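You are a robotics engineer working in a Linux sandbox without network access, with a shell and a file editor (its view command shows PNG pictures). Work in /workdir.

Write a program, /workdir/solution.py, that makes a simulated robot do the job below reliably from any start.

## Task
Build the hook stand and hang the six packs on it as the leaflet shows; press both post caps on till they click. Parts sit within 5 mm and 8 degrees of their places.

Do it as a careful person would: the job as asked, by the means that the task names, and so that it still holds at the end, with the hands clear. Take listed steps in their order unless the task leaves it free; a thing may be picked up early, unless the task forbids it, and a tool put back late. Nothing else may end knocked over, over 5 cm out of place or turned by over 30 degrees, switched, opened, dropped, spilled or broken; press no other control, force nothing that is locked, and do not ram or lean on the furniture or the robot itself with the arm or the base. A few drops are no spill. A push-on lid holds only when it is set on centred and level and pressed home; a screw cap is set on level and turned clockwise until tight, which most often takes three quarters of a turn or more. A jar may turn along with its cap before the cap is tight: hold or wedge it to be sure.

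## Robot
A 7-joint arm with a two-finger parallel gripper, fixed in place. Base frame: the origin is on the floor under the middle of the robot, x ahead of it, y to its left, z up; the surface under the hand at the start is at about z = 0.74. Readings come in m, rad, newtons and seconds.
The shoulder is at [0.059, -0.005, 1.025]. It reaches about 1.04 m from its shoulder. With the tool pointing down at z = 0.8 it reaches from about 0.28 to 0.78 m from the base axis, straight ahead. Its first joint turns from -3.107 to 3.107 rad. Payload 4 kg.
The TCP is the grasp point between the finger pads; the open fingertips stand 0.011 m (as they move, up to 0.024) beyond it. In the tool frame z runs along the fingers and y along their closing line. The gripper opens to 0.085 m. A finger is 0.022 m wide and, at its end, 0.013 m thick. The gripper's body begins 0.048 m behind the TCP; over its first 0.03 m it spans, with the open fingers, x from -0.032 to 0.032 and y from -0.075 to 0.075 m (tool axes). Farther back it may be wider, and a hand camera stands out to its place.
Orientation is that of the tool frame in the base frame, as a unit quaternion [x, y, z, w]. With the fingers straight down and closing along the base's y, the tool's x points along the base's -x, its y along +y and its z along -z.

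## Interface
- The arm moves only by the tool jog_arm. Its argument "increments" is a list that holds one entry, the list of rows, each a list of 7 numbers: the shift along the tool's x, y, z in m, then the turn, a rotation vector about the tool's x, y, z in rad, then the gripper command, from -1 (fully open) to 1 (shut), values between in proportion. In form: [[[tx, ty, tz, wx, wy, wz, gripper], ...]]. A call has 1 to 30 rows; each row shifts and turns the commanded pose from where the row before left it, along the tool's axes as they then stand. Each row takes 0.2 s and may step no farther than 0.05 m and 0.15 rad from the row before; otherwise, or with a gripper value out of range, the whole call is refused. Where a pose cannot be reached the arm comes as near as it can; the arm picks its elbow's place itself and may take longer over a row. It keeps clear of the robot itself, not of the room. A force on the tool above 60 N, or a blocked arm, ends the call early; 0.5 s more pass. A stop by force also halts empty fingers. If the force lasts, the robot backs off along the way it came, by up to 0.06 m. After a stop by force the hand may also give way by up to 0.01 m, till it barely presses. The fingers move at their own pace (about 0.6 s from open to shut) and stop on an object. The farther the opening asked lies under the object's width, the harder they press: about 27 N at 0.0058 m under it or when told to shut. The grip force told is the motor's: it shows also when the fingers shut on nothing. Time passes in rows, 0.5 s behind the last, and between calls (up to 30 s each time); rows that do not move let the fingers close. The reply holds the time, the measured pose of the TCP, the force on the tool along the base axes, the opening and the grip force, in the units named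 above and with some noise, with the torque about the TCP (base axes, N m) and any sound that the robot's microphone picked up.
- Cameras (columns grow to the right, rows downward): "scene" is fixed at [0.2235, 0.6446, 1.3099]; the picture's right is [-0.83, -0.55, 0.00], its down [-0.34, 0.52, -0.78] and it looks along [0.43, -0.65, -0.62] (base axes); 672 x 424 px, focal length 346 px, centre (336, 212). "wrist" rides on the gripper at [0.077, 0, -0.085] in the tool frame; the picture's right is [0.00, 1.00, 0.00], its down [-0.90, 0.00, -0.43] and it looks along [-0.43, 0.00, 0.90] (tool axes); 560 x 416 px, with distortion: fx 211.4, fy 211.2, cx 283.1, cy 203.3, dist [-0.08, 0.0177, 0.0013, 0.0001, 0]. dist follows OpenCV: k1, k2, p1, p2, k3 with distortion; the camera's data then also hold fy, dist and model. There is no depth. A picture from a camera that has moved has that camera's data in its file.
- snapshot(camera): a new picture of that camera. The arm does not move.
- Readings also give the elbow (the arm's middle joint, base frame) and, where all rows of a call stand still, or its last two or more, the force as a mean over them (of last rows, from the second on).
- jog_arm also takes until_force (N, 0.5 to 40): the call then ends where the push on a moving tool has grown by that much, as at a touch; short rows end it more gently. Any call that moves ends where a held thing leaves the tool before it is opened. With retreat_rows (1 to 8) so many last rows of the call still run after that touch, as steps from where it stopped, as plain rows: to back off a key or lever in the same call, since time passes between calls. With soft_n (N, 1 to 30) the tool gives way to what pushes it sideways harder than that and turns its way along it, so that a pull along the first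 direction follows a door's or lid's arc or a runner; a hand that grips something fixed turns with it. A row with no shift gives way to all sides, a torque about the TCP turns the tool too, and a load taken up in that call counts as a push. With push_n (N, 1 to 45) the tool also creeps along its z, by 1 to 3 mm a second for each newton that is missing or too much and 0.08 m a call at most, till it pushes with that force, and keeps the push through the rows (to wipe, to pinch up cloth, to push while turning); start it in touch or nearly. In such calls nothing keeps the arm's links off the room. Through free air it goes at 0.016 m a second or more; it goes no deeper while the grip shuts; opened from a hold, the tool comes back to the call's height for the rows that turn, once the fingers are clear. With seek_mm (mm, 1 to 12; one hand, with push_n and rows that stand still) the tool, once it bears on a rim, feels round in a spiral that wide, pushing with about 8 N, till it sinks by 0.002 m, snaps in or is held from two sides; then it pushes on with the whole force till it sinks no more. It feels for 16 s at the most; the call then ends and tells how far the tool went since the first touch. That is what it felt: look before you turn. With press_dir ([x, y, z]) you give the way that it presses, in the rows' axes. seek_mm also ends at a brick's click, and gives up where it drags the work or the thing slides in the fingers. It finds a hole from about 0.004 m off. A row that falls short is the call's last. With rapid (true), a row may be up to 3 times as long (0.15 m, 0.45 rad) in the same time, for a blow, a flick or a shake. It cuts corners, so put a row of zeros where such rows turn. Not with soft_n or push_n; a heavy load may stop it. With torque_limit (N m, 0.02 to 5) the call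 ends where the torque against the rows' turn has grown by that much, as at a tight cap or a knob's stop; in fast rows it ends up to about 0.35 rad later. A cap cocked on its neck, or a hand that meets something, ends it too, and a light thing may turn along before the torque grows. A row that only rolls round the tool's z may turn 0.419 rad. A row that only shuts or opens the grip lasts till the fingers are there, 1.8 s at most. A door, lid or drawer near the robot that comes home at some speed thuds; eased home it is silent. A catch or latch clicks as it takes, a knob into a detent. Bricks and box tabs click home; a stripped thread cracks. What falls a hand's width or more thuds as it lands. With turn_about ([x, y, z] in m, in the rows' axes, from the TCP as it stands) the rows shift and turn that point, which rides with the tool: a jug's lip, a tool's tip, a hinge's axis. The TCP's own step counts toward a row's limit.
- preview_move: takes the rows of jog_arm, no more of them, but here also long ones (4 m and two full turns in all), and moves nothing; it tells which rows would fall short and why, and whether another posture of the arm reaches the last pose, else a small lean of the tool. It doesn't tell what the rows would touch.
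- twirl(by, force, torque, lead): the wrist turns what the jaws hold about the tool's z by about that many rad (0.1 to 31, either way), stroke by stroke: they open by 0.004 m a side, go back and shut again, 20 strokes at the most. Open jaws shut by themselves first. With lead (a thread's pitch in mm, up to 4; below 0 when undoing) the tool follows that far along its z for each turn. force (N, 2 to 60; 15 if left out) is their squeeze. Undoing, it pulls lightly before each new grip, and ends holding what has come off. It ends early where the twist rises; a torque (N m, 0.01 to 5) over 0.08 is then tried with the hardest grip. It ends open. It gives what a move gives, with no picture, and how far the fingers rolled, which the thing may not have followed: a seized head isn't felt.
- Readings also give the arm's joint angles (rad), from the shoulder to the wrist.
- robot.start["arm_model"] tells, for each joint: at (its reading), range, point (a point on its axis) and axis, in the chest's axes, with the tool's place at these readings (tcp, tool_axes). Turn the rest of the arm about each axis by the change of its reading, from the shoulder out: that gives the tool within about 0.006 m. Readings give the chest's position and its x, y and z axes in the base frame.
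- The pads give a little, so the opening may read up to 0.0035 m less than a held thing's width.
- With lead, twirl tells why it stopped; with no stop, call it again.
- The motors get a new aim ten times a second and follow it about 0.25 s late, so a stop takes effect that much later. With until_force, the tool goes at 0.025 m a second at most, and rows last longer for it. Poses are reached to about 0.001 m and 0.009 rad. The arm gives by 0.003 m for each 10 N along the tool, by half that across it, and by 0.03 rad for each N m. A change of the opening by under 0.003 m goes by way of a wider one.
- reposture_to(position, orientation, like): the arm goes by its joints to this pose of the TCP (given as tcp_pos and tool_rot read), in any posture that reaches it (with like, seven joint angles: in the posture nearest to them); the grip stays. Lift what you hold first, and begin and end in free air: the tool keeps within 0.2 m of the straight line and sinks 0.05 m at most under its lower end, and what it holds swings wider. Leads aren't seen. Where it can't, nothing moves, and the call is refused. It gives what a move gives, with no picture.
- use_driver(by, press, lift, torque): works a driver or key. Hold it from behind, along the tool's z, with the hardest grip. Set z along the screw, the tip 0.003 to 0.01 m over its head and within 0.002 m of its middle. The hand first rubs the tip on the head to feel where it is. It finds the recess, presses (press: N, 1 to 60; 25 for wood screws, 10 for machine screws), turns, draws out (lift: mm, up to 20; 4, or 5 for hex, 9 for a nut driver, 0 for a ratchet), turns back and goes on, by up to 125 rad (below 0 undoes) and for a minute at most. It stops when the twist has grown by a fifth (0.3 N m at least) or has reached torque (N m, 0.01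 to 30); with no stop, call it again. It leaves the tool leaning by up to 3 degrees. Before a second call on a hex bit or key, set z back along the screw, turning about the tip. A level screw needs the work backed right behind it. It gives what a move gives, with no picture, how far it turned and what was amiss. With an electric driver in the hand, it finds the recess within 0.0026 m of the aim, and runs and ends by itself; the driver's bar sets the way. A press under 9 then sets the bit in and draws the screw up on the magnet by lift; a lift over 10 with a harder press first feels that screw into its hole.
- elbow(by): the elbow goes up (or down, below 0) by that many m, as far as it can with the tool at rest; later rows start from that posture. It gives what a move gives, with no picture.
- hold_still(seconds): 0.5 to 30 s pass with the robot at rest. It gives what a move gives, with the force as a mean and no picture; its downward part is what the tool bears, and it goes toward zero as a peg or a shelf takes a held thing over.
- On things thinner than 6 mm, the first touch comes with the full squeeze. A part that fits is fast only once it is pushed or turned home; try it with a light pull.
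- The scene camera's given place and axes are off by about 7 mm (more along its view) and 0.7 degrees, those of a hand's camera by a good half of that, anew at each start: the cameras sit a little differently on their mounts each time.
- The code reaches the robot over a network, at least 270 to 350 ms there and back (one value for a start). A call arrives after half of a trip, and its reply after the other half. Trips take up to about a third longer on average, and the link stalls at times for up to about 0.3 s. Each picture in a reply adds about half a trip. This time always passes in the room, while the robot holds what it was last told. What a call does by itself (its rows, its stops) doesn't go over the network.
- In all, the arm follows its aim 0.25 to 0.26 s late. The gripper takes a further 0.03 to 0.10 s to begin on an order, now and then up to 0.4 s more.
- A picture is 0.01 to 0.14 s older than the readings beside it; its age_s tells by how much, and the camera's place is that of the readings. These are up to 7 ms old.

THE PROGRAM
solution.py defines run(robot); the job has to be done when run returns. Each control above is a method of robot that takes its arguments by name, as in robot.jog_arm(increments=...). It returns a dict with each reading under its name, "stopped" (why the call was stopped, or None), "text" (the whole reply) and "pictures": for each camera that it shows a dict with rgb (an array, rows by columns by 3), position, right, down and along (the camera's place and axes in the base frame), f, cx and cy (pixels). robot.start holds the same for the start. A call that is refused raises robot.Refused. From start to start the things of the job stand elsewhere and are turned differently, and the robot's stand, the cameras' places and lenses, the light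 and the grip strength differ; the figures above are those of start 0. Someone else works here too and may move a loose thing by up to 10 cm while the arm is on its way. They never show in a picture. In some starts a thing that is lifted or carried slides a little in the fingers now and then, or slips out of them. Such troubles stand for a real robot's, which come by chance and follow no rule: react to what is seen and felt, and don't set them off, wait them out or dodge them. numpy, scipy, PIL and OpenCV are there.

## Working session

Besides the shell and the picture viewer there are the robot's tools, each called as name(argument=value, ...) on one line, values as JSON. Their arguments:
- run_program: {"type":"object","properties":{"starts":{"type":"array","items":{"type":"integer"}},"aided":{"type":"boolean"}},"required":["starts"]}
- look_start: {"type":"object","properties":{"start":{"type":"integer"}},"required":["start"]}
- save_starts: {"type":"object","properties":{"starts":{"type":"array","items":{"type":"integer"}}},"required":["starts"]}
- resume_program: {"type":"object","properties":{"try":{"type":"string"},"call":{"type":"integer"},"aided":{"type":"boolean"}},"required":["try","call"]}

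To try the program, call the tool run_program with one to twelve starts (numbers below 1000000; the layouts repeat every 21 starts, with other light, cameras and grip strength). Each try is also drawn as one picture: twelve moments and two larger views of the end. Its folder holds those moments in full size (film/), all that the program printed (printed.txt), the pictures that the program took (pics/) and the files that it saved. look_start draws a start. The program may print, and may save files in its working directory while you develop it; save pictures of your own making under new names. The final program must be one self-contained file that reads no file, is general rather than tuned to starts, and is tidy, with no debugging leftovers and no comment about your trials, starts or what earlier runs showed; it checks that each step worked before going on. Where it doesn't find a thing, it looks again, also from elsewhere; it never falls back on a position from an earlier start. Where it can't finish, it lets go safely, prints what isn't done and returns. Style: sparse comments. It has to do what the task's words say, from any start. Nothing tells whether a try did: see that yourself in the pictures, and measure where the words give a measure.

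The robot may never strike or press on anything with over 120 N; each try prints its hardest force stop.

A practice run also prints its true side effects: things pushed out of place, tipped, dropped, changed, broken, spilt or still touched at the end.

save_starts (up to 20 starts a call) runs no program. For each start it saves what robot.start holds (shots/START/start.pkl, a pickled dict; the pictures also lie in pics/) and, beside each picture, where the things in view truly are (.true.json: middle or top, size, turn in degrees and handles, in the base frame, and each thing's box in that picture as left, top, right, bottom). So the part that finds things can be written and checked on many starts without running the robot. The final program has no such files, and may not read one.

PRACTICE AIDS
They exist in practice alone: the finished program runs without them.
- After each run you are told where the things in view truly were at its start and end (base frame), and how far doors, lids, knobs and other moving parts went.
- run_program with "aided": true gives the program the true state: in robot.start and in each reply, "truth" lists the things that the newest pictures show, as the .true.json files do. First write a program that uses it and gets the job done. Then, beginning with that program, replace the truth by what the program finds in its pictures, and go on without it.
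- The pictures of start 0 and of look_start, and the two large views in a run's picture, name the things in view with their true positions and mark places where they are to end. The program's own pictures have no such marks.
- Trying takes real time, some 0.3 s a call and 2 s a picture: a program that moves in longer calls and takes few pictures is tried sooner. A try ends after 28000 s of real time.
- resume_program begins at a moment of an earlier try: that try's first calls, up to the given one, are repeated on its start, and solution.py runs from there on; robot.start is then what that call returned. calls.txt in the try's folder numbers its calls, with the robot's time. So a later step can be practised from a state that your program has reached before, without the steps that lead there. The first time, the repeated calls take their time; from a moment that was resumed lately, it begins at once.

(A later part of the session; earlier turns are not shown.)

```bash
cd /workdir && cat src/d_kin.py src/e_world.py src/f_arm.py src/g_grips.py
```

```text
# ---------------------------------------------------------------- kinematics

def euler(R, way):
    """Turns about z, y and z that make up R; way is the sign of the middle one."""
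    return np.c_[heading(R[:, :, 2] * np.reshape(way, (-1, 1))), way * np.arccos(np.clip(R[:, 2, 2], -1, 1)),
                 np.arctan2(R[:, 2, 1] * way, -R[:, 2, 0] * way)]


class Kinematics:
    def __init__(self, start):
        m = start['arm_model']
        chest = pose(start['chest position'], np.array(start['chest axes']).T)
        self.lo, self.hi = np.array(m['range']).T
        self.lo, self.hi = self.lo + 0.06, self.hi - 0.06
        tool = chest @ pose(m['tcp'], Rotation.from_matrix(np.array(m['tool_axes']).T).as_matrix())
        self._set(apply(chest, m['point']), unit(np.array(m['axis']) @ chest[:3, :3].T), tool)
        tool, points, axes = self.forward(-np.array([m['at']]))
        self._set(points[0], axes[0], tool[0])
        height = self.points[:, 2]
        self.upper, self.fore, self.hand = height[3] - height[1], height[5] - height[3], tool[0, 2, 3] - height[5]
        self.shoulder = np.r_[self.points[0, :2], height[1]]

    def _set(self, points, axes, tool):
        self.points, self.axes, self.tool = points, axes, tool
        self.skew = np.array([np.cross(np.eye(3), a) for a in axes])

    def forward(self, q):
        R, t = np.tile(np.eye(3), (len(q), 1, 1)), np.zeros((len(q), 3))
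        points, axes = [], []
        for K, p, a, angle in zip(self.skew, self.points, self.axes, q.T[:, :, None, None]):
            points.append(R @ p + t)
            axes.append(R @ a)
            R = R @ (np.eye(3) + np.sin(angle) * K + (1 - np.cos(angle)) * (K @ K))
            t = points[-1] - R @ p
        return pose(t, R) @ self.tool, np.stack(points, 1), np.stack(axes, 1)

    def guesses(self, T):
        """Angles of an arm without offsets, for several swings of the elbow and both ways of the wrist."""
        w = T[:, :3, 3] - self.hand * T[:, :3, 2] - self.shoulder
        far = np.linalg.norm(w, axis=1)
        bend = np.arccos(np.clip((far ** 2 - self.upper ** 2 - self.fore ** 2) / (2 * self.upper * self.fore), -0.9, 0.99))
        lift = np.arccos(w[:, 2] / far) - np.arctan2(self.fore * np.sin(bend), self.upper + self.fore * np.cos(bend))
        found = []
        for swing in (0, 0.25, -0.25, 0.5, -0.5, 0.9, -0.9):
            upper = turn(unit(w) * swing) @ (rot(Z, heading(w)) @ rot(Y, lift))[:, :3, :3]
            wrist = np.swapaxes(upper @ rot(Y, bend)[:, :3, :3], 1, 2) @ T[:, :3, :3] @ self.tool[:3, :3].T
            shoulder = euler(upper, np.where(np.cos(heading(upper[:, :, 2]) - heading(w)) < -0.5, -1, 1))
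            found += [np.c_[shoulder, bend, euler(wrist, way)] for way in (1, -1)]
        return np.stack(found, 1) * np.sign(self.axes[:, 1] + self.axes[:, 2]), far < self.upper + self.fore

    def postures(self, T, near, tries=3):
        """The best few sets of angles for each pose, with their costs; inf where a pose is not reached."""
        q, within = self.guesses(T)
        beyond = np.maximum(np.maximum(self.lo - q, q - self.hi), 0).sum(-1)
        q = np.clip(q, self.lo, self.hi)
        order = np.argsort(self.cost(q, near) + 20 * beyond, axis=1)[:, :tries]
        q = np.take_along_axis(q, order[:, :, None], 1)
        use = within[:, None] & (np.take_along_axis(beyond, order, 1) < 0.2)
        cost = np.full(use.shape, np.inf)
        if use.any():
            q[use], reached = self.solve(T[np.nonzero(use)[0]], q[use], 5, relax=False)
            cost[use] = np.where(reached, self.cost(q[use], near), np.inf)
        return q, cost

    def cost(self, q, near):
        return self.strain(q) + 0.15 * np.abs(q - near).max(-1)

    def solve(self, T, q, rounds=16, relax=True):
        """Angles near q for the poses T, and whether each pose is reached."""
        mid, half = (self.hi + self.lo) / 2, (self.hi - self.lo) / 2
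        for k in range(rounds + 1):
            now, points, axes = self.forward(q)
            spin = Rotation.from_matrix(T[:, :3, :3] @ np.swapaxes(now[:, :3, :3], 1, 2)).as_rotvec()
            error = np.c_[T[:, :3, 3] - now[:, :3, 3], 0.3 * spin]
            if k == rounds:
                return q, np.linalg.norm(error, axis=1) < 1 * MM
            J = np.concatenate([np.cross(axes, now[:, None, :3, 3] - points), 0.3 * axes], 2)
            u = (q - mid) / half
            free = J * (1.02 - np.abs(u) ** 8)[:, :, None]
            back = free @ np.linalg.inv(np.swapaxes(J, 1, 2) @ free + 1e-4 * np.eye(6))
            ease = (-0.25 * u ** 9 - 0.05 * q * (np.arange(7) == 2)) * (relax and k < rounds - 5)
            step = ease + (back @ (error - (ease[:, None] @ J)[:, 0])[:, :, None])[:, :, 0]
            q = np.clip(q + step / np.maximum(1, np.abs(step).max(1, keepdims=True) / 0.35), self.lo, self.hi)

    def strain(self, q):
        """A cost that grows near the joints' ends, the stretched elbow and the straight wrist."""
        room = np.minimum(q - self.lo, self.hi - q)
        return (np.exp(-room / 0.15).sum(-1) + 1.5 * np.exp(-(q[..., 5] / 0.3) ** 2) + 0.3 * np.abs(q[..., 2])
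                + 0.6 * (q[..., 5] < 0))


# ---------------------------------------------------------------- keeping clear

class Cloud:
    """Points over a moving body, in small bunches so that far ones are ruled out at once."""

    def __init__(self, points, size=32):
        bunches = [points]
        while len(bunches[0]) > size:
            order = [b[np.argsort(b[:, np.ptp(b, axis=0).argmax()])] for b in bunches]
            bunches = [half for b in order for half in np.array_split(b, 2)]
        self.points = np.array([b[np.arange(len(bunches[0])) % len(b)] for b in bunches])
        self.centres = self.points.mean(1)
        self.radii = np.linalg.norm(self.points - self.centres[:, None], axis=2).max(1)


CLOUDS = {}


def hand_cloud(opening):
    key = int(round(opening))
    if key not in CLOUDS:
        solids = hand_shape(key).solids
        pads = Shape([solids[0], solids[5]], step=3.5, patch=4.5)
        rest = Shape(solids[1:3] + solids[6:8] + solids[10:], step=0, patch=7)
        CLOUDS[key] = Cloud(np.r_[pads.edge, pads.skin, rest.skin, rest.corners])
    return CLOUDS[key]


def shape_cloud(shape):
    if shape not in CLOUDS:
        dense = Shape(shape.solids, step=0, patch=5)
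        CLOUDS[shape] = Cloud(np.r_[dense.skin, dense.corners])
    return CLOUDS[shape]


def gap(cloud, poses, things, enough=20 * MM):
    """How far the cloud stays from the things (shape, pose) at each of its poses, up to enough."""
    least = np.full(len(poses), enough)
    centres = apply(poses, cloud.centres)
    for shape, T in things:
        near = np.linalg.norm(centres - apply(T, shape.centre), axis=2) - cloud.radii - shape.radius < enough
        i, k = np.nonzero(near)
        if len(i):
            back = inv(T)
            close = shape.depth(apply(back, centres[i, k])).min(1) - cloud.radii[k] < least[i]
            i, k = i[close], k[close]
            for s in range(0, len(i), 400):
                local = apply(back @ poses[i[s:s + 400]], cloud.points[k[s:s + 400]])
                np.minimum.at(least, i[s:s + 400], shape.depth(local.reshape(-1, 3)).reshape(len(local), -1).min(1))
    return least


def arm_gap(joints, things):
    """How far the arm's links stay from the things; joints holds points on its axes."""
    s = np.linspace(0, 1, 7)[:, None]
    points = np.concatenate([joints[:, None, a] * (1 - s) + joints[:, None, b] * s for a, b in ((2, 3), (3, 5), (5, 6))], 1)
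    least = np.full(len(points), np.inf)
    for shape, T in things:
        if (np.linalg.norm(points - apply(T, shape.centre), axis=2) < shape.radius + 0.08).any():
            depth = shape.depth(apply(inv(T), points.reshape(-1, 3))).reshape(len(points), -1)
            least = np.minimum(least, depth.min(1) - 0.05)
    return least


# ---------------------------------------------------------------- the arm

class Trouble(Exception):
    """A step did not go as planned."""


class Dropped(Trouble):
    """What the fingers held has left them."""


COLUMN = [(bulk(solid), np.eye(4)) for solid in
          (upright(60, 0, (740, 1080), 55), box((-130, 140), 130, (680, 745)), upright(-55, 165, (740, 1700), 60))]
CLUTTER = [(bulk(box(3000, 3000, (-500, 112))), pose(Z * TABLE))]
WAYS = np.array([Z] + [turn(Z * k * 2 * np.pi / n) @ turn(Y * slant) @ Z
                       for slant, n in ((0.26, 4), (0.52, 8), (0.8, 8)) for k in range(n)])


class Arm:
    def __init__(self, robot, obstacles):
        self.robot, self.obstacles = robot, obstacles
        self.kin = Kinematics(robot.start)
        self.lens = Lens(MOUNT)
        self.command, self.load, self.width, self.bias = -1.0, None, 0.0, np.zeros(3)
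        self.note(robot.start)

    def note(self, reply):
        self.reply, self.stopped = reply, reply['stopped']
        self.T = pose(reply['tcp_pos'] + self.bias, Rotation.from_quat(reply['tool_rot']).as_matrix())
        self.q = np.array(reply['joint angles'])
        self.opening = reply['opening'] / MM
        self.force = np.array(reply['contact_force'])
        if self.load and self.opening < max(self.width - 5, 0.8):
            self.load = None
            raise Dropped('the part left the fingers')
        return reply

    def jog(self, rows, **options):
        rows = [[float(v) for v in row] + [self.command] for row in rows]
        return self.note(self.robot.jog_arm(increments=[rows], **options))

    def follow(self, poses, **options):
        """Runs through the poses, one a row; says whether it got to the end."""
        rows = [twist(inv(a) @ b) for a, b in zip([self.T, *poses], poses)]
        for k in range(0, len(rows), 30):
            self.jog(rows[k:k + 30], **options)
            if self.stopped:
                return False
        return True

    def line(self, *goals, step=0.025, **options):
        poses = [self.T]
        for goal in goals:
            far, angle = apart(poses[-1], goal)
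            poses += list(between(poses[-1], goal, int(max(far / step, angle / 0.1)) + 1))
        return self.follow(poses[1:], **options)

    def settle(self, goal, points=((0, 0, 0),), within=0.5 * MM):
        """Trims the pose till the given points of the tool are where the goal puts them."""
        for _ in range(3):
            if np.linalg.norm(apply(self.T, points) - apply(goal, points), axis=1).max() < within:
                break
            self.jog([twist(inv(self.T) @ between(self.T, goal, 1)[0]), np.zeros(6)])

    def fingers(self, opening):
        self.command = float(np.clip(1 - opening / 42.5, -1, 1))
        self.jog(np.zeros((1, 6)))

    def look(self):
        self.note(self.robot.hold_still(seconds=0.5))
        pic = Picture(self.robot.snapshot(camera='wrist')['pictures']['wrist'], self.lens, self.opening)
        self.bias = self.bias + pic.tool[:3, 3] - self.T[:3, 3]
        self.T[:3, 3] = pic.tool[:3, 3]
        return pic

    def body_gap(self, T, things, enough, opening=None):
        least = gap(hand_cloud(self.opening if opening is None else opening), T, things, enough)
        if self.load:
            least = np.minimum(least, gap(shape_cloud(self.load[0]), T @ self.load[1], things, enough))
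        return least

    def room(self, q, enough=20 * MM):
        """The least gap between the room and the arm, the hand and its load, for each set of angles."""
        things = self.obstacles()
        T, joints, _ = self.kin.forward(q)
        return np.minimum(arm_gap(joints, things), self.body_gap(T, things + COLUMN, enough))

    def sweep(self, a, b):
        return a + np.linspace(0, 1, int(np.abs(b - a) @ [45, 45, 25, 35, 15, 20, 8]) + 3)[:, None] * (b - a)

    def free(self, a, b, margin):
        """Whether the straight join keeps its distance from all that is known and, but for its ends, stays high."""
        q = self.sweep(a, b)
        T = self.kin.forward(q)[0]
        ends = [(k, np.linalg.norm(T[:, :3, 3] - T[k, :3, 3], axis=1), np.linalg.norm(T[:, :2, 3] - T[k, :2, 3], axis=1))
                for k in (0, -1)]
        over = self.body_gap(T, CLUTTER, 1 * MM)
        if (over < np.minimum.reduce([0 * over] + [over[k] - 10 * MM + 1.0 * aside for k, _, aside in ends])).any():
            return False
        least = self.room(q, margin)
        need = np.minimum.reduce([np.full(len(q), margin)] + [least[k] - 1 * MM + 0.25 * far for k, far, _ in ends])
        return bool((least >= need - 1e-9).all())

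    def route(self, goal):
        """A chain of postures to goal whose straight joins are free, or None."""
        nodes = [self.q, goal]
        for q in (self.q, goal):
            T = self.kin.forward(q[None])[0][0]
            inward = -unit(T[:3, 3] * [1, 1, 0]) * max(np.hypot(*T[:2, 3]) - 0.42, 0)
            lifts = np.array([shifted(T, Z * up + inward * share) for up, share in
                              ((0.05, 0), (0.12, 0), (0.08, 0.3), (0.16, 0.5), (0.22, 0.9))])
            near, reached = self.kin.solve(lifts, np.tile(q, (len(lifts), 1)), 10, relax=False)
            nodes += list(near[reached & (np.abs(near - q).max(1) < 1.3)])
            nodes.append(np.array([heading(T[:3, 3]), 0.1, 0, 1.55, 0, 1.15, q[6]]))
        fit_for_use = self.room(np.array(nodes)) > 12 * MM
        nodes = np.array([q for k, q in enumerate(nodes) if k < 2 or fit_for_use[k]])
        length = np.abs(nodes[:, None] - nodes) @ [1, 1, 0.5, 1, 0.3, 0.4, 0.1] + 0.7
        for margin in (25 * MM, 10 * MM):
            cost, checked = length.copy(), set()
            while True:
                far, before = csgraph.dijkstra(cost, indices=1, return_predecessors=True)
                if not np.isfinite(far[0]):
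                    break
                chain = [0]
                while chain[-1] != 1:
                    chain.append(before[chain[-1]])
                for a, b in zip(chain, chain[1:]):
                    if (a, b) not in checked and not self.free(nodes[a], nodes[b], margin):
                        cost[a, b] = cost[b, a] = np.inf
                        break
                    checked.add((a, b))
                else:
                    return nodes[chain[1:]]
        return None

    def swing(self, goal, depth=0):
        """Goes by the joints, in as many stretches as the controller needs to take it straight."""
        T = self.kin.forward(self.sweep(self.q, goal))[0]
        p, middle = T[:, :3, 3], (self.q + goal) / 2
        chord = unit(p[-1] - p[0])
        off = np.linalg.norm(p - p[0] - np.outer(np.clip((p - p[0]) @ chord, 0, np.linalg.norm(p[-1] - p[0])), chord), axis=1)
        if depth > 2 or off.max() < 0.15 and p[:, 2].min() > p[[0, -1], 2].min() - 0.035:
            try:
                self.note(self.robot.reposture_to(position=(p[-1] - self.bias).tolist(), like=goal.tolist(),
                                                  orientation=Rotation.from_matrix(T[-1, :3, :3]).as_quat().tolist()))
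            except self.robot.Refused:
                if depth > 1:
                    raise Trouble('the arm found no way') from None
            else:
                if self.stopped:
                    raise Trouble('the arm was stopped on its way')
                return
        self.swing(middle, depth + 1)
        self.swing(goal, depth + 1)

    def travel(self, goal):
        chain = self.route(goal)
        if chain is None:
            raise Trouble('no free way for the arm')
        for q in chain:
            self.swing(q)

    def choose(self, poses, costs, margin=15 * MM):
        """The cheapest of the poses that is reached with room to spare, and its angles."""
        q, cost = self.kin.postures(poses, self.q)
        cost = cost + np.asarray(costs)[:, None]
        order = [k for k in np.argsort(cost, axis=None) if np.isfinite(cost.flat[k])]
        for s in range(0, len(order), 12):
            some = q.reshape(-1, 7)[order[s:s + 12]]
            good = np.nonzero(self.room(some, margin) >= margin)[0]
            if len(good):
                return order[s + good[0]] // q.shape[1], some[good[0]]
        return None, None

    def view(self, target, distance, wish=Z, slant=0.0, roll=None, besides=(), hiders=()):
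        """Takes a picture of target from about that far and from the way wished, unlike the pictures besides."""
        inward = heading(-target)
        poses, costs = [], []
        for way in WAYS @ turn(Z * inward).T:
            cost = 2.5 * abs(np.arccos(min(way @ unit(wish), 1)) - slant)
            cost += sum(4 * np.exp(-(np.linalg.norm(way - unit(pic.T[:3, 3] - target)) / 0.5) ** 2) for pic in besides)
            around = target + 0.012 * np.array([X, -X, Y, -Y, Z])
            cost += sum(3 * shape.blocks(apply(inv(T), target + way * distance), apply(inv(T), around)).mean() for shape, T in hiders)
            for spin, scale in itertools.product(np.arange(-3, 5) * np.pi / 4, (1, 1.25, 1.6)):
                yaw = (inward if roll is None else roll) + spin
                poses.append(pose(target + way * distance * scale, axes_from(-way, np.array([-np.sin(yaw), np.cos(yaw), 0]))))
                costs.append(cost + (0.2 if roll is None else 1.0) * abs(spin) + 3 * (scale - 1))
        poses = np.array(poses) @ rot(X, -0.1) @ inv(MOUNT)
        costs = np.array(costs) + 60 * np.maximum(-self.body_gap(poses, CLUTTER, 1 * MM), 0)
        for _ in range(4):
            k, q = self.choose(poses, costs, 22 * MM)
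            if k is None:
                break
            chain = self.route(q)
            if chain is not None:
                for q in chain:
                    self.swing(q)
                return self.look()
            costs[np.linalg.norm(poses[:, :3, 3] - poses[k, :3, 3], axis=1) < 0.06] += 10
        raise Trouble('no place to look from')


# ---------------------------------------------------------------- grips

class Grips:
    """The ways to hold a shape, as tool poses in its frame.

    A family gives the points to hold, the closing line, the width there, the turns in degrees about that line,
    how far the fingertips go past the point, and a cost.
    """

    def __init__(self, shape, *families):
        rows = []
        for points, closing, width, angles, depths, cost in families:
            down = Y if closing[2] else -Z
            for (k, point), angle, (j, depth), side in itertools.product(enumerate(points), angles, enumerate(depths), (1, -1)):
                z, y = turn(closing * angle * DEG) @ down, closing * side
                T = pose((point + z * (depth - finger_tip(width))) * MM, np.c_[np.cross(y, z), y, z])
                way_in = np.array([T @ at(z=-back) for back in (0, 15, 35)])
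                if gap(hand_cloud(width + 8), way_in, [(shape, np.eye(4))]).min() > 2 * MM and (
                        gap(hand_cloud(width + 1), T[None], [(shape, np.eye(4))])[0] > 0.2 * MM):
                    rows.append((T, width, cost + 0.25 * (k + j) + 0.6 * abs(angle) * DEG))
        self.T, self.width, self.cost = map(np.array, zip(*rows))


def both_ways(*angles):
    return sorted({s * a for a in angles for s in (1, -1)})


PACK_GRIPS = Grips(PACK, ([(0, 0, 56), (0, 0, 44), (0, 0, 33)], X, 50, (0, 10, 20, 25, 30, 35, 40, 50, 60, 75, 90, 110, 130, 150, 180), (14, 6), 0),
                   ([(0, 0, 52), (0, 0, 38)], Y, 20, (0, 20, 40, 60, 90, 120), (14,), 0.8))
GRIPS = {
    'post': Grips(POST, ([(0, 0, 138), (0, 0, 115)], X, 16, (0, 15, 30, 45, 60, 75, 90), (12, 6), 0)),
    'bar': Grips(BAR, ([(0, 0, 14), (40, 0, 14)], Y, 6, both_ways(0, 15, 30, 45), (9, 4), 0),
                 ([(0, 0, 12)], Z, 24, (0, 20, 160, 180), (7,), 3)),
    'cap': Grips(CAP, ([(0, 0, 11)], X, 22, (0, 15, 30, 45, 55, 90, 125, 135), (7, 4, 1), 0)),
    'hook': Grips(HOOK, ([(0, 0, 22), (0, 0, 25)], Y, 12.8, both_ways(0, 15, 30, 45, 60, 75, 90), (7, 3), 0),
                  ([(0, 0, 30)], X, 19, both_ways(0, 15, 30, 45), (10, 2, -2), 1.2)),
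    'sign': Grips(SIGN, ([(0, 0, 80), (30, 0, 80)], Y, 4, both_ways(0, 15, 30, 45), (12,), 0),
                  ([(21.5, 0, 72)], Z, 50, (0, 180), (5,), 3)),
    'blue': PACK_GRIPS, 'orange': PACK_GRIPS, 'green': PACK_GRIPS}
BACK = 60


def hold_costs(arm, paths, grips, widths, things):
    """For each path of a part and each grip, the cost of holding it along the path and the angles at its end.

    The open hand must also get away backwards from the end. The cost is inf where this cannot be done.
    """
    tools = (paths[:, None] @ grips[None, :, None]).reshape(-1, paths.shape[1], 4, 4)
    width, end = np.tile(widths, len(paths)), tools[:, -1]
    least = np.where((end[:, 2, 2] < 0.05) & (np.linalg.norm(end[:, :3, 3] - arm.kin.hand * end[:, :3, 2] - arm.kin.shoulder, axis=1)
                                               < arm.kin.upper + arm.kin.fore), 12 * MM, -1)
    checks = [(end, 8, 0), (end, 0, 0), (end @ at(z=-20), 8, 0), (end @ at(z=-40), 10, 2 * MM), (end @ at(z=-BACK), 12, 5 * MM)]
    for poses, wider, spare in checks + [(tools[:, k], 0, 0) for k in range(paths.shape[1] - 1)]:
        for w in np.unique(width[least > 1.5 * MM]):
            some = np.nonzero((least > 1.5 * MM) & (width == w))[0]
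            least[some] = np.minimum(least[some], gap(hand_cloud(w + wider), poses[some], things + COLUMN, 12 * MM + spare) - spare)
    cost, angles = np.full(len(end), np.inf), np.zeros((len(end), 7))
    some = np.nonzero(least > 1.5 * MM)[0]
    if len(some):
        q, strain = arm.kin.postures(end[some], arm.q, 2)
        i, k = np.nonzero(np.isfinite(strain))
        if len(i):
            for poses in (end @ at(z=-BACK), tools[:, 0]):
                near, reached = arm.kin.solve(poses[some[i]], q[i, k], 5, relax=False)
                strain[i, k] += np.where(reached & (np.abs(near - q[i, k]).max(1) < 0.8), 0.5 * arm.kin.strain(near), np.inf)
            strain[i, k] += np.where(arm_gap(arm.kin.forward(q[i, k])[1], things) > 5 * MM, 0, np.inf)
        lean = np.arccos(np.clip(-end[some, 2, 2], -1, 1))
        cost[some] = 0.6 * strain.min(1) + 0.8 * lean ** 2 + 2 * np.exp(-(least[some] - 1.5 * MM) / (2 * MM))
        angles[some] = q[np.arange(len(some)), strain.argmin(1)]
    return cost.reshape(len(paths), -1), angles.reshape(len(paths), -1, 7)
```

```bash
cd /workdir && cat src/h_job.py src/i_work.py
```

```text
# ---------------------------------------------------------------- the job

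class Part:
    def __init__(self, kind, T, mark=1.0):
        self.kind, self.T, self.mark = kind, T, mark
        self.slot, self.pics = None, []

    @property
    def centre(self):
        return apply(self.T, self.kind.body.centre)


class Slot:
    """A place on the stand: the kind of part, where it ends in the stand's frame, and how far above it sets off."""

    def __init__(self, step, name, x, y, z, rise):
        self.step, self.kind, self.goal, self.rise, self.part = step, KINDS[name], at(x, y, z), rise, None


BAR_Z = PLATE + SHOULDER
CLIP_Z = BAR_Z + NOTCH_FLOOR - CLIP_DEPTH
CAP_Z = 186
PACK_Z = CLIP_Z + 6.5 + ROD_RADIUS - HOLE_RADIUS - HOLE_Z
COLUMNS = (('blue', -80), ('orange', 0), ('green', 80))
COUNTS = {'sign': 1, 'blue': 2, 'green': 2, 'orange': 2, 'cap': 2, 'bar': 1, 'hook': 3}


def leaflet_steps():
    return ([Slot('a post', 'post', x, POST_Y, PLATE, 52) for x in (-POST_X, POST_X)]
            + [Slot('the notched bar', 'bar', 0, POST_Y, BAR_Z, 56)]
            + [Slot('a post cap', 'cap', x, POST_Y, CAP_Z, 28) for x in (-POST_X, POST_X)]
            + [Slot('a hook', 'hook', x, POST_Y, CLIP_Z, 40) for _, x in COLUMNS]
            + [Slot(f'the {row} {colour} pack', colour, x, y, PACK_Z, 0)
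               for row, y in (('rear', 8), ('front', -26)) for colour, x in COLUMNS]
            + [Slot('the header sign', 'sign', 0, POST_Y, CLIP_Z, 42)])


def lifted(T, mm):
    return shifted(T, Z * mm * MM)


class Scene:
    """What is where, and the looking that it takes to know."""

    def __init__(self, robot):
        self.arm = Arm(robot, self.obstacles)
        self.fixed, self.parts, self.held = [(bulk(box(3000, 3000, (-100, 300))), pose(Z * TABLE))], [], None
        self.stand = self.tray = self.board = self.leaflet = self.bench = None

    def things(self, *but):
        return [(part.kind.body, part.T) for part in self.parts if part is not self.held and part not in but]

    def obstacles(self, *but):
        return self.fixed + ([] if self.stand is None else [(BASE, self.stand)]) + self.things(*but)

    def judge(self, kind, pics, *but):
        """A judge that is not misled by known things which look like the kind."""
        alike = {'hook': [(RACK, self.tray), (LEAFLET, self.leaflet)], 'bar': [(BASE, self.stand), (LEAFLET, self.leaflet)]}
        alike['post'] = alike['hook']
        return Judge(kind, pics, self.things(*but) + [(STRIP, self.stand)] + alike.get(kind.name, []))

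    def views(self, *wishes):
        pics = []
        for target, distance, options in wishes:
            try:
                pics.append(self.arm.view(target, distance, **options))
            except Dropped:
                raise
            except Trouble:
                note('no view', target)  #dbg
                continue
        return pics

    def find_base(self, pics):
        area = Area(np.eye(4), (-0.1, 0.85), (-0.75, 0.8), 5 * MM)
        for bearing, radius in ((12, 0.45), (55, 0.45), (-35, 0.45), (30, 0.6), (-10, 0.6), (75, 0.4)):
            pics += self.views((apply(rot(Z, bearing * DEG), [radius, 0, TABLE]), 0.5, {}))
            balance(self.arm.lens, pics, area.points(2), 0.6)
            for T, mark in Judge(KINDS['base'], pics, []).search(area, 7)[:1]:
                note('base', mark)  #dbg
                if mark > 0.35:
                    return T
        raise Trouble('the base is nowhere to be seen')

    def find_fixtures(self, pics):
        """The tray lies left of the base, the board right of it and the leaflet behind."""
        def facing_out(T, out):
            return T if T[:3, 0] @ out > 0 else T @ HALF_TURN[0]

        base, others = self.stand[:3, 3], [(BASE, self.stand)]
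        radial = pose(base) @ rot(Z, heading(base))
        found = Judge(KINDS['tray'], pics, others).search(Area(radial, (-0.25, 0.35), (0.15, 0.45), 8 * MM), 2)
        if not found or found[0][1] < 0.3:
            return False
        self.tray = facing_out(found[0][0], base)
        found = Judge(KINDS['board'], pics, others).search(Area(self.tray, (-0.15, 0.15), (-0.75, -0.45), 8 * MM), 2)
        if not found or found[0][1] < 0.3:
            return False
        self.board = facing_out(found[0][0], self.tray[:3, 0])
        judge, near = Judge(KINDS['leaflet'], pics, []), facing(pics, apply(self.tray @ at(210, -300), PANEL.centre), 6)
        if not near:
            return False
        grid = np.array([self.tray @ at(x, y) @ rot(Z, a) for x in range(140, 300, 12) for y in range(-440, -170, 12) for a in (-0.1, 0, 0.1)])
        self.leaflet, mark = judge.trim(judge.polish(grid[judge.cover(grid, near).argmax()], near, 0.4), near)
        note('fixtures', found[0][1], mark)  #dbg
        return mark > 0.3

    def set_fixtures(self):
        self.bench = Area(self.tray, (-0.27, 0.4), (-0.8, 0.3))
        self.fixed = [(GROUND, pose(Z * TABLE)), (BOARD, self.board), (LEAFLET, self.leaflet)] + [
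            (shape, self.tray) for shape in (TRAY, RACK, SHELVES, NEXT_BENCH)]

    def survey(self):
        arm, pics = self.arm, []
        arm.line(lifted(arm.T, max(1100 - arm.T[2, 3] / MM, 1)))
        self.stand = self.find_base(pics)
        base = self.stand[:3, 3]
        for spread, out, far in ((30, 0.1, 0.5), (42, 0.0, 0.52), (20, 0.15, 0.46), (None, 0, 0)):
            if spread is None:
                raise Trouble('the tray, the board and the leaflet are not all to be seen')
            pics += self.views(*[(apply(rot(Z, k * spread * DEG), base + unit(base * [1, 1, 0]) * out * (k == 0)), far, {})
                                 for k in (1, 0, -1)])
            balance(arm.lens, pics, Area(pose(base) @ rot(Z, heading(base)), (-0.12, 0.15), (-0.35, 0.35)).points(3))
            if self.find_fixtures(pics):
                break
        self.set_fixtures()
        self.fixed += CLUTTER + [(bulk(box(180, (-100, 40), (0, 210))), self.board)]
        places = [(-170, -600), (90, -580), (-190, -380), (-190, -150), (-190, 90), (60, 130), (190, 60), (110, -90)]
        pics += self.views(*[(apply(self.tray @ at(*place), 0 * X), 0.33, {}) for place in places])
        out = heading(self.tray[:3, 0])
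        pics += self.views(*[(base + self.tray[:3, 1] * aside, far, dict(roll=out + roll, wish=Z + lean @ self.tray[:3, :2].T))
                             for aside, far, roll, lean in (
            (0.05, 0.24, np.pi / 2, np.array([0, 0])), (0, 0.3, np.pi, np.array([0, 0])),
            (0, 0.3, 0.0, np.array([-0.5, 0])), (-0.04, 0.24, -np.pi / 2, np.array([0, 0.3])))])
        balance(arm.lens, pics, Area(self.tray, (-0.2, 0.18), (-0.76, -0.12)).points(3))
        self.stand, self.tray, self.board = calibrate(
            arm.lens, [(KINDS[name].edges, T) for name, T in (('base', self.stand), ('tray', self.tray), ('board', self.board))], pics)
        self.leaflet = Judge(KINDS['leaflet'], pics, []).trim(self.leaflet, facing(pics, apply(self.leaflet, PANEL.centre), 6))[0]
        self.parts = [Part(KINDS['post'], self.board @ T) for T in HOLDERS]
        self.pics = pics
        for name, count in COUNTS.items():
            found = self.judge(KINDS[name], pics).search(self.bench, count + (5 if name == 'hook' else 2))
            self.parts += [Part(KINDS[name], T, mark) for T, mark in found[:count] if mark > 0.15]
            note(name, *[mark for _, mark in found])  #dbg
        self.set_fixtures()
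        for part in [part for part in self.parts if part.mark < 0.42]:
            self.inspect(part)
        for name, count in COUNTS.items():
            self.complete(KINDS[name], count)
        note('survey', dump=self)  #dbg

    def close_ups(self, point, count, but=None, distance=0.17, slant=0.0):
        pics = []
        for _ in range(count):
            pics += self.views((point, distance, dict(slant=slant, besides=pics, hiders=self.obstacles(but))))
        return pics

    def inspect(self, part):
        """Looks closely at a loose part; says whether it is still there. One that is gone is forgotten."""
        size = part.kind.body.radius
        part.pics = self.close_ups(part.centre, 2, part, 0.13 + 0.7 * size, 0.5)
        judge = self.judge(part.kind, part.pics, part)
        found = [judge.trim(part.T, part.pics)]
        if part.kind.name != 'post' or found[0][1] < 0.3:
            found.append(judge.near(part.centre))
        T, mark = max(found, key=lambda f: f[1])
        note('inspect', part.kind.name, *[f[1] for f in found], part=(part, T))  #dbg
        if mark < 0.3:
            self.parts.remove(part)
            return False
        part.T, part.mark = T, mark
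        return True

    def complete(self, kind, count, around=None):
        """Looks about till count parts of the kind are known: first round a point, then all over the bench."""
        places = [apply(self.tray @ at(x, y), 0 * X) for x in (-190, 20, 200) for y in range(150, -760, -220)]
        if around is not None:
            places = [around - 0.06 * unit(around * [1, 1, 0])] + sorted(places, key=lambda p: np.linalg.norm(p - around))
        pics = []
        for place in places:
            if sum(part.kind is kind for part in self.parts) >= count:
                return True
            place = place * [1, 1, 0] + Z * TABLE
            pics = pics[-4:] + self.close_ups(place, 2, distance=0.3)
            for T, mark in self.judge(kind, pics).search(Area(pose(place), (-0.22, 0.22), (-0.22, 0.22)), 4)[:2]:
                note('candidate', kind.name, mark, T[:3, 3])  #dbg
                if mark > 0.2 and self.bench.holds(T[:3, 3]) and sum(part.kind is kind for part in self.parts) < count:
                    self.parts.append(Part(kind, T, mark))
                    self.inspect(self.parts[-1])
        return sum(part.kind is kind for part in self.parts) >= count


class Job(Scene):
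    def __init__(self, robot):
        super().__init__(robot)
        self.slots = leaflet_steps()

    def carrier(self, slot):
        """The hook that a pack's slot is on."""
        return next(s.part for s in self.slots if s.kind.name == 'hook' and s.goal[0, 3] == slot.goal[0, 3])

    def way_in(self, slot):
        """The poses that lead a part into its slot."""
        goal = self.stand @ slot.goal
        if slot.kind.body is not PACK:
            return np.array([lifted(goal, slot.rise), goal])
        hook = self.carrier(slot).T
        root, bend, tip = apply(hook, ROD * MM)
        R = axes_from(Z, np.cross(root - bend, Z))
        rest = root + (bend - root) * ((goal[:3, 3] - root) @ self.stand[:3, 1]) / ((bend - root) @ self.stand[:3, 1])
        holes = [tip - R[:, 1] * 12 * MM, tip, bend + Z * MM, rest, rest - Z * (HOLE_RADIUS - ROD_RADIUS - 0.7) * MM]
        return np.array([pose(hole, R) @ at(z=-HOLE_Z) for hole in holes])

    def grip_costs(self, kind, path, things, some=slice(None)):
        """For each grip its least cost on the path, with the twin pose and the angles that give it."""
        grips = GRIPS[kind.name]
        cost, q = hold_costs(self.arm, path @ np.array(kind.twins)[:, None], grips.T[some], grips.width[some], things)
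        best, each = cost.argmin(0), np.arange(cost.shape[1])
        return cost[best, each], best, q[best, each]

    def way_out(self, part):
        return np.array([lifted(part.T, 45), part.T])

    def free_spots(self, part, count):
        """Places on the bench with room round them, the handiest first."""
        grid = np.array([(x, y, 0) for x in range(-160, 330, 20) for y in range(-740, 250, 20)]) * MM
        things = self.obstacles(part)[1:]
        spots, costs = [], []
        for floor in (0, 8 * MM):
            points = apply(self.tray, grid) + Z * floor
            room = np.min([shape.depth(apply(inv(T), points + Z * 2 * MM)).min(1) for shape, T in things
                           if not floor or shape not in (TRAY, BOARD)], 0)
            if floor:
                room = np.minimum(room, np.minimum(np.minimum(grid[:, 0] + 0.04, 0.125 - grid[:, 0]), 0.115 - np.abs(grid[:, 1])))
            for p, r in zip(points[room > 0.03], room[room > 0.03]):
                spots.append(p)
                costs.append(((np.hypot(*p[:2]) - 0.5) / 0.15) ** 2 - 40 * min(r, 0.085) + np.linalg.norm(p - part.centre))
        chosen = []
        for k in np.argsort(costs):
            if all(np.linalg.norm(spots[k] - p) > 0.07 for p in chosen):
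                chosen.append(spots[k])
        return chosen[:count]

    def stopovers(self, part, count=5):
        """Steady poses in which the part can be set down."""
        kind, poses = part.kind, []
        for spot, rest, yaw in itertools.product(self.free_spots(part, count), STEADY.get(kind.name, [np.eye(4)]), range(0, 360, 30)):
            if yaw < 360 / len(kind.twins) or rest[2, 2] < 0.5:
                T = rot(Z, yaw * DEG) @ rest @ pose(-kind.body.centre)
                poses.append(shifted(T, spot - Z * apply(T, kind.body.corners)[:, 2].min()))
        poses = np.array(poses).reshape(-1, 4, 4)
        things = self.obstacles(part)
        clear = gap(shape_cloud(kind.body), lifted(poses, 9), things, 10 * MM) > 4 * MM
        return poses[clear & (apply(inv(self.tray) @ poses, kind.body.corners)[:, :, 0].min(1) > -0.195)]

    def plan(self, part, place_cost, *but):
        """The cheapest way to bring the part to hand: its cost, the grip, the twin, the angles and a stopover or None."""
        kind, things = part.kind, self.obstacles(part, *but)
        grips = GRIPS[kind.name]
        pick, twin, q = self.grip_costs(kind, self.way_out(part), things)
        pick = pick + grips.cost
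        g = (pick + place_cost).argmin()
        best = (pick[g] + place_cost[g], g, twin[g], q[g], None)
        if best[0] < 7 or not np.isfinite(pick).any() or kind.name in ('post', 'sign'):
            return best
        stops = self.stopovers(part)
        if not len(stops):
            return best
        twins = np.array(kind.twins[::len(kind.twins) // 8 or 1])
        paths = (np.stack([lifted(stops, 45), stops], 1)[:, None] @ twins[:, None]).reshape(-1, 2, 4, 4)
        sides = []
        for cost in (pick, place_cost + grips.cost):
            some = varied(grips, cost, 8)
            total = hold_costs(self.arm, paths, grips.T[some], grips.width[some], things)[0] + cost[some]
            sides.append((total.reshape(len(stops), -1), some))
        (first, some), (second, _) = sides
        tilt = np.arccos(np.clip(stops[:, 2, 2], -1, 1))
        total = 2 + first.min(1) + tilt + np.minimum(second.min(1, initial=np.inf), 30)
        k = total.argmin()
        if total[k] >= best[0]:
            return best
        t, g = divmod(first[k].argmin(), len(some))
        return total[k], some[g], twin[some[g]], q[some[g]], stops[k] @ twins[t]

    def approach(self, T, q):
        arm = self.arm
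        near, reached = arm.kin.solve(T[None], q[None], 10, relax=False)
        if not reached[0]:
            raise Trouble('a pose is out of reach')
        arm.travel(near[0])

    def pick(self, part, g, twin, q):
        arm, kind = self.arm, part.kind
        grip, width = GRIPS[kind.name].T[g], GRIPS[kind.name].width[g]
        part.T = part.T @ kind.twins[twin]
        self.approach(part.T @ grip @ at(z=-BACK), q)
        pic = arm.look()
        judge = self.judge(kind, part.pics + [pic], part)
        T, mark = judge.trim(part.T, judge.pics)
        here = judge.trim(T, [pic])[1]
        note('pick', kind.name, g, mark, here, twist(inv(part.T) @ T) * 1000, part=(part, T))  #dbg
        if here < 0.2:
            raise Trouble('the part has moved')
        part.T = self.levelled(kind, T, part.T)
        goal = part.T @ grip
        way = np.array([goal @ at(z=-back) for back in (0, 15, 30)])
        wide = next((w for w in (22, 16, 12) if gap(hand_cloud(min(width + w, 85)), way, self.obstacles(part)[1:]).min() > 3 * MM), 8)
        arm.fingers(min(width + wide, 85))
        arm.line(goal @ at(z=-BACK + 15))
        if not arm.line(goal, until_force=5, step=0.01):
            note('bump', arm.stopped, twist(inv(goal) @ arm.T) * 1000)  #dbg
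            if apart(goal, arm.T)[0] > 3 * MM:
                arm.line(goal @ at(z=-BACK))
                raise Trouble('something is in the way of the fingers')
        arm.settle(goal)
        arm.fingers(0)
        note('grip', width, arm.opening, arm.reply['finger_force'], arm.force, twist(inv(goal) @ arm.T) * 1000)  #dbg
        if not max(width - 4.5, 0.8) < arm.opening < width + 2.5:
            arm.fingers(min(width + wide, 85))
            arm.line(goal @ at(z=-BACK))
            raise Trouble('the fingers missed the part')
        slip = twist(inv(goal) @ arm.T) * [1, 0, 1, 0, 1, 0]
        self.held, arm.width = part, width
        self.hold(inv(grip @ untwist(slip)))
        arm.line(lifted(arm.T, 45), until_force=15, step=0.01)
        note('lifted', arm.stopped, arm.force, arm.opening)  #dbg

    def hold(self, grip):
        self.arm.load = (self.held.kind.body, grip)

    def levelled(self, kind, T, like):
        """T without the lean that a part standing on a flat face cannot have, and a round part turned as like is."""
        if len(kind.twins) > 2:
            T = pose(T[:3, 3], axes_from(T[:3, 2], like[:3, 0]))
        if kind.name != 'hook' and T[2, 2] > np.cos((12 if kind.name in ('cap', 'sign') else 4) * DEG):
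            centre = pose(kind.body.centre)
            T = pose((T @ centre)[:3, 3], axes_from(Z, T[:3, 0])) @ inv(centre)
        return T

    def bring(self, path, twins):
        """Carries the held part to the start of the path; gives the path as it is then to be run."""
        arm = self.arm
        paths = path @ np.array(twins)[:, None]
        cost, q = hold_costs(arm, paths, inv(arm.load[1])[None], [arm.width], self.obstacles())
        k = cost[:, 0].argmin()
        if not np.isfinite(cost[k, 0]):
            raise Trouble('the part cannot be put there as it is held')
        self.approach(paths[k, 0] @ inv(arm.load[1]), q[k, 0])
        return twins[k]

    def release(self, slot=None):
        arm, part = self.arm, self.held
        part.T, part.slot = arm.T @ arm.load[1], slot
        arm.load = self.held = None
        arm.fingers(arm.width + 9)
        arm.line(arm.T @ at(z=-25), until_force=8, step=0.01)
        arm.line(arm.T @ at(z=25 - BACK))

    def set_down(self, T):
        arm = self.arm
        self.bring(np.array([lifted(T, 45), T]), [np.eye(4)])
        self.check_hold(arm.look())
        arm.line(lifted(T, 12) @ inv(arm.load[1]), until_force=4)
        arm.line(lifted(T, -8) @ inv(arm.load[1]), until_force=2, step=0.002)
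        note('set down', arm.stopped, twist(inv(T) @ arm.T @ arm.load[1]) * 1000)  #dbg
        self.release()

    def check_hold(self, pic):
        kind, grip = self.held.kind, self.arm.load[1]
        T, mark = fit(kind.edges, pic.tool @ grip, [pic], loose=(1.5, 0.3, 1.5, 0.5, 2, 0.5), frame=pic.tool)
        note('in hand', mark, twist(inv(pic.tool) @ T @ inv(grip)) * 1000, self.arm.force, part=(self.held, T))  #dbg

    def fetch(self, slot):
        """Gets a part for the slot into the hand, held so that it can go in."""
        kind = slot.kind
        for _ in range(8):
            loose = [part for part in self.parts if part.kind is kind and not part.slot]
            if not loose:
                raise Trouble('lost')  #dbg
                if not self.complete(kind, sum(part.kind is kind for part in self.parts) + 1, self.lost):
                    raise Trouble('the part is nowhere to be seen')
                continue
            place_cost = self.grip_costs(kind, self.way_in(slot), self.obstacles())[0]
            part = min(loose, key=lambda p: self.plan(p, place_cost)[0]) if len(loose) > 1 else loose[0]
            self.arm.fingers(85)
            self.lost = part.centre
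            if not self.inspect(part):
                continue
            part.T = self.levelled(kind, part.T, part.T)
            cost, g, twin, q, stop = self.plan(part, place_cost)
            note('plan', kind.name, cost, g, stop is not None, np.isfinite(place_cost).sum())  #dbg
            if not np.isfinite(cost):
                raise Trouble('the part cannot be gripped')
            self.pick(part, g, twin, q)
            if stop is None:
                return
            self.set_down(stop)
        raise Trouble('the part cannot be brought to hand')

    def seat(self, slot):
        arm, kind = self.arm, slot.kind
        twin = self.bring(self.way_in(slot), kind.twins)
        pic = arm.look()
        self.check_hold(pic)
        T, mark = fit(KINDS['base'].edges, self.stand, [pic], loose=(2, 2, 0.2, 1, 1, 1), flat=True,
                      others=self.things() + [(kind.body, pic.tool @ arm.load[1])])
        note('stand', mark, twist(inv(self.stand) @ T) * 1000)  #dbg
        tools = self.way_in(slot) @ twin @ inv(arm.load[1])
        arm.line(tools[0])
        arm.settle(tools[0], [0 * X, arm.load[1][:3, 3]])
        if kind.body is PACK:
            arm.line(*tools[1:], until_force=3, step=0.005)
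        else:
            arm.line(lifted(tools[-1], -5), until_force=25 if kind.name == 'cap' else 10, step=0.004)
        error = lambda: twist(inv(self.way_in(slot)[-1]) @ arm.T @ arm.load[1] @ inv(twin)) * 1000  #dbg
        note('in', arm.stopped, error(), arm.force, arm.reply['text'][-150:] if 'click' in arm.reply['text'] else '')  #dbg
        if kind.body is not PACK and (arm.T[2, 3] - tools[-1, 2, 3]) > 3 * MM:
            arm.jog(np.zeros((3, 6)), push_n=12, seek_mm=4, press_dir=(-arm.T[2, :3]).tolist())
            note('seek', arm.stopped, error(), arm.force, arm.reply['text'][-300:])  #dbg
        slot.part = self.held
        self.release(slot)
        slot.part.T = self.way_in(slot)[-1]
        arm.fingers(85) if arm.body_gap(arm.T[None], self.obstacles(), 10 * MM, 85)[0] > 5 * MM else None
        if kind.name in ('hook', 'bar', 'cap'):
            part = slot.part
            pics = self.close_ups(part.centre, 2, part, 0.13 + 0.7 * kind.body.radius, 0.7)
            T, mark = self.judge(kind, pics, part).trim(part.T, pics)
            note('placed', mark, twist(inv(part.T) @ T) * 1000, part=(part, T))  #dbg
            if kind.name == 'hook' and mark > 0.3:
                part.T = T

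    def build(self):
        self.lost = None
        for slot in self.slots:
            for attempt in range(3):
                try:
                    note('---', slot.step)  #dbg
                    self.fetch(slot)
                    self.seat(slot)
                    break
                except Trouble as trouble:
                    note('TROUBLE', trouble, self.arm.stopped)  #dbg
                    if self.held or attempt == 1:
                        raise


STEADY = {'hook': [rot(X, 0.07)], 'cap': tilted(X, 0, 90)}


def varied(grips, cost, count):
    """The cheapest few grips that differ in the way that the hand points."""
    chosen = []
    for g in np.argsort(cost)[:np.isfinite(cost).sum()]:
        if all(np.abs(grips.T[g, :3, :3] - grips.T[k, :3, :3]).max() > 0.2 for k in chosen):
            chosen.append(g)
    return np.array(chosen[:count], int)


def run(robot):
    job = Job(robot)
    try:
        job.survey()
        job.build()
    except Trouble as trouble:
        print('not done:', trouble)
```

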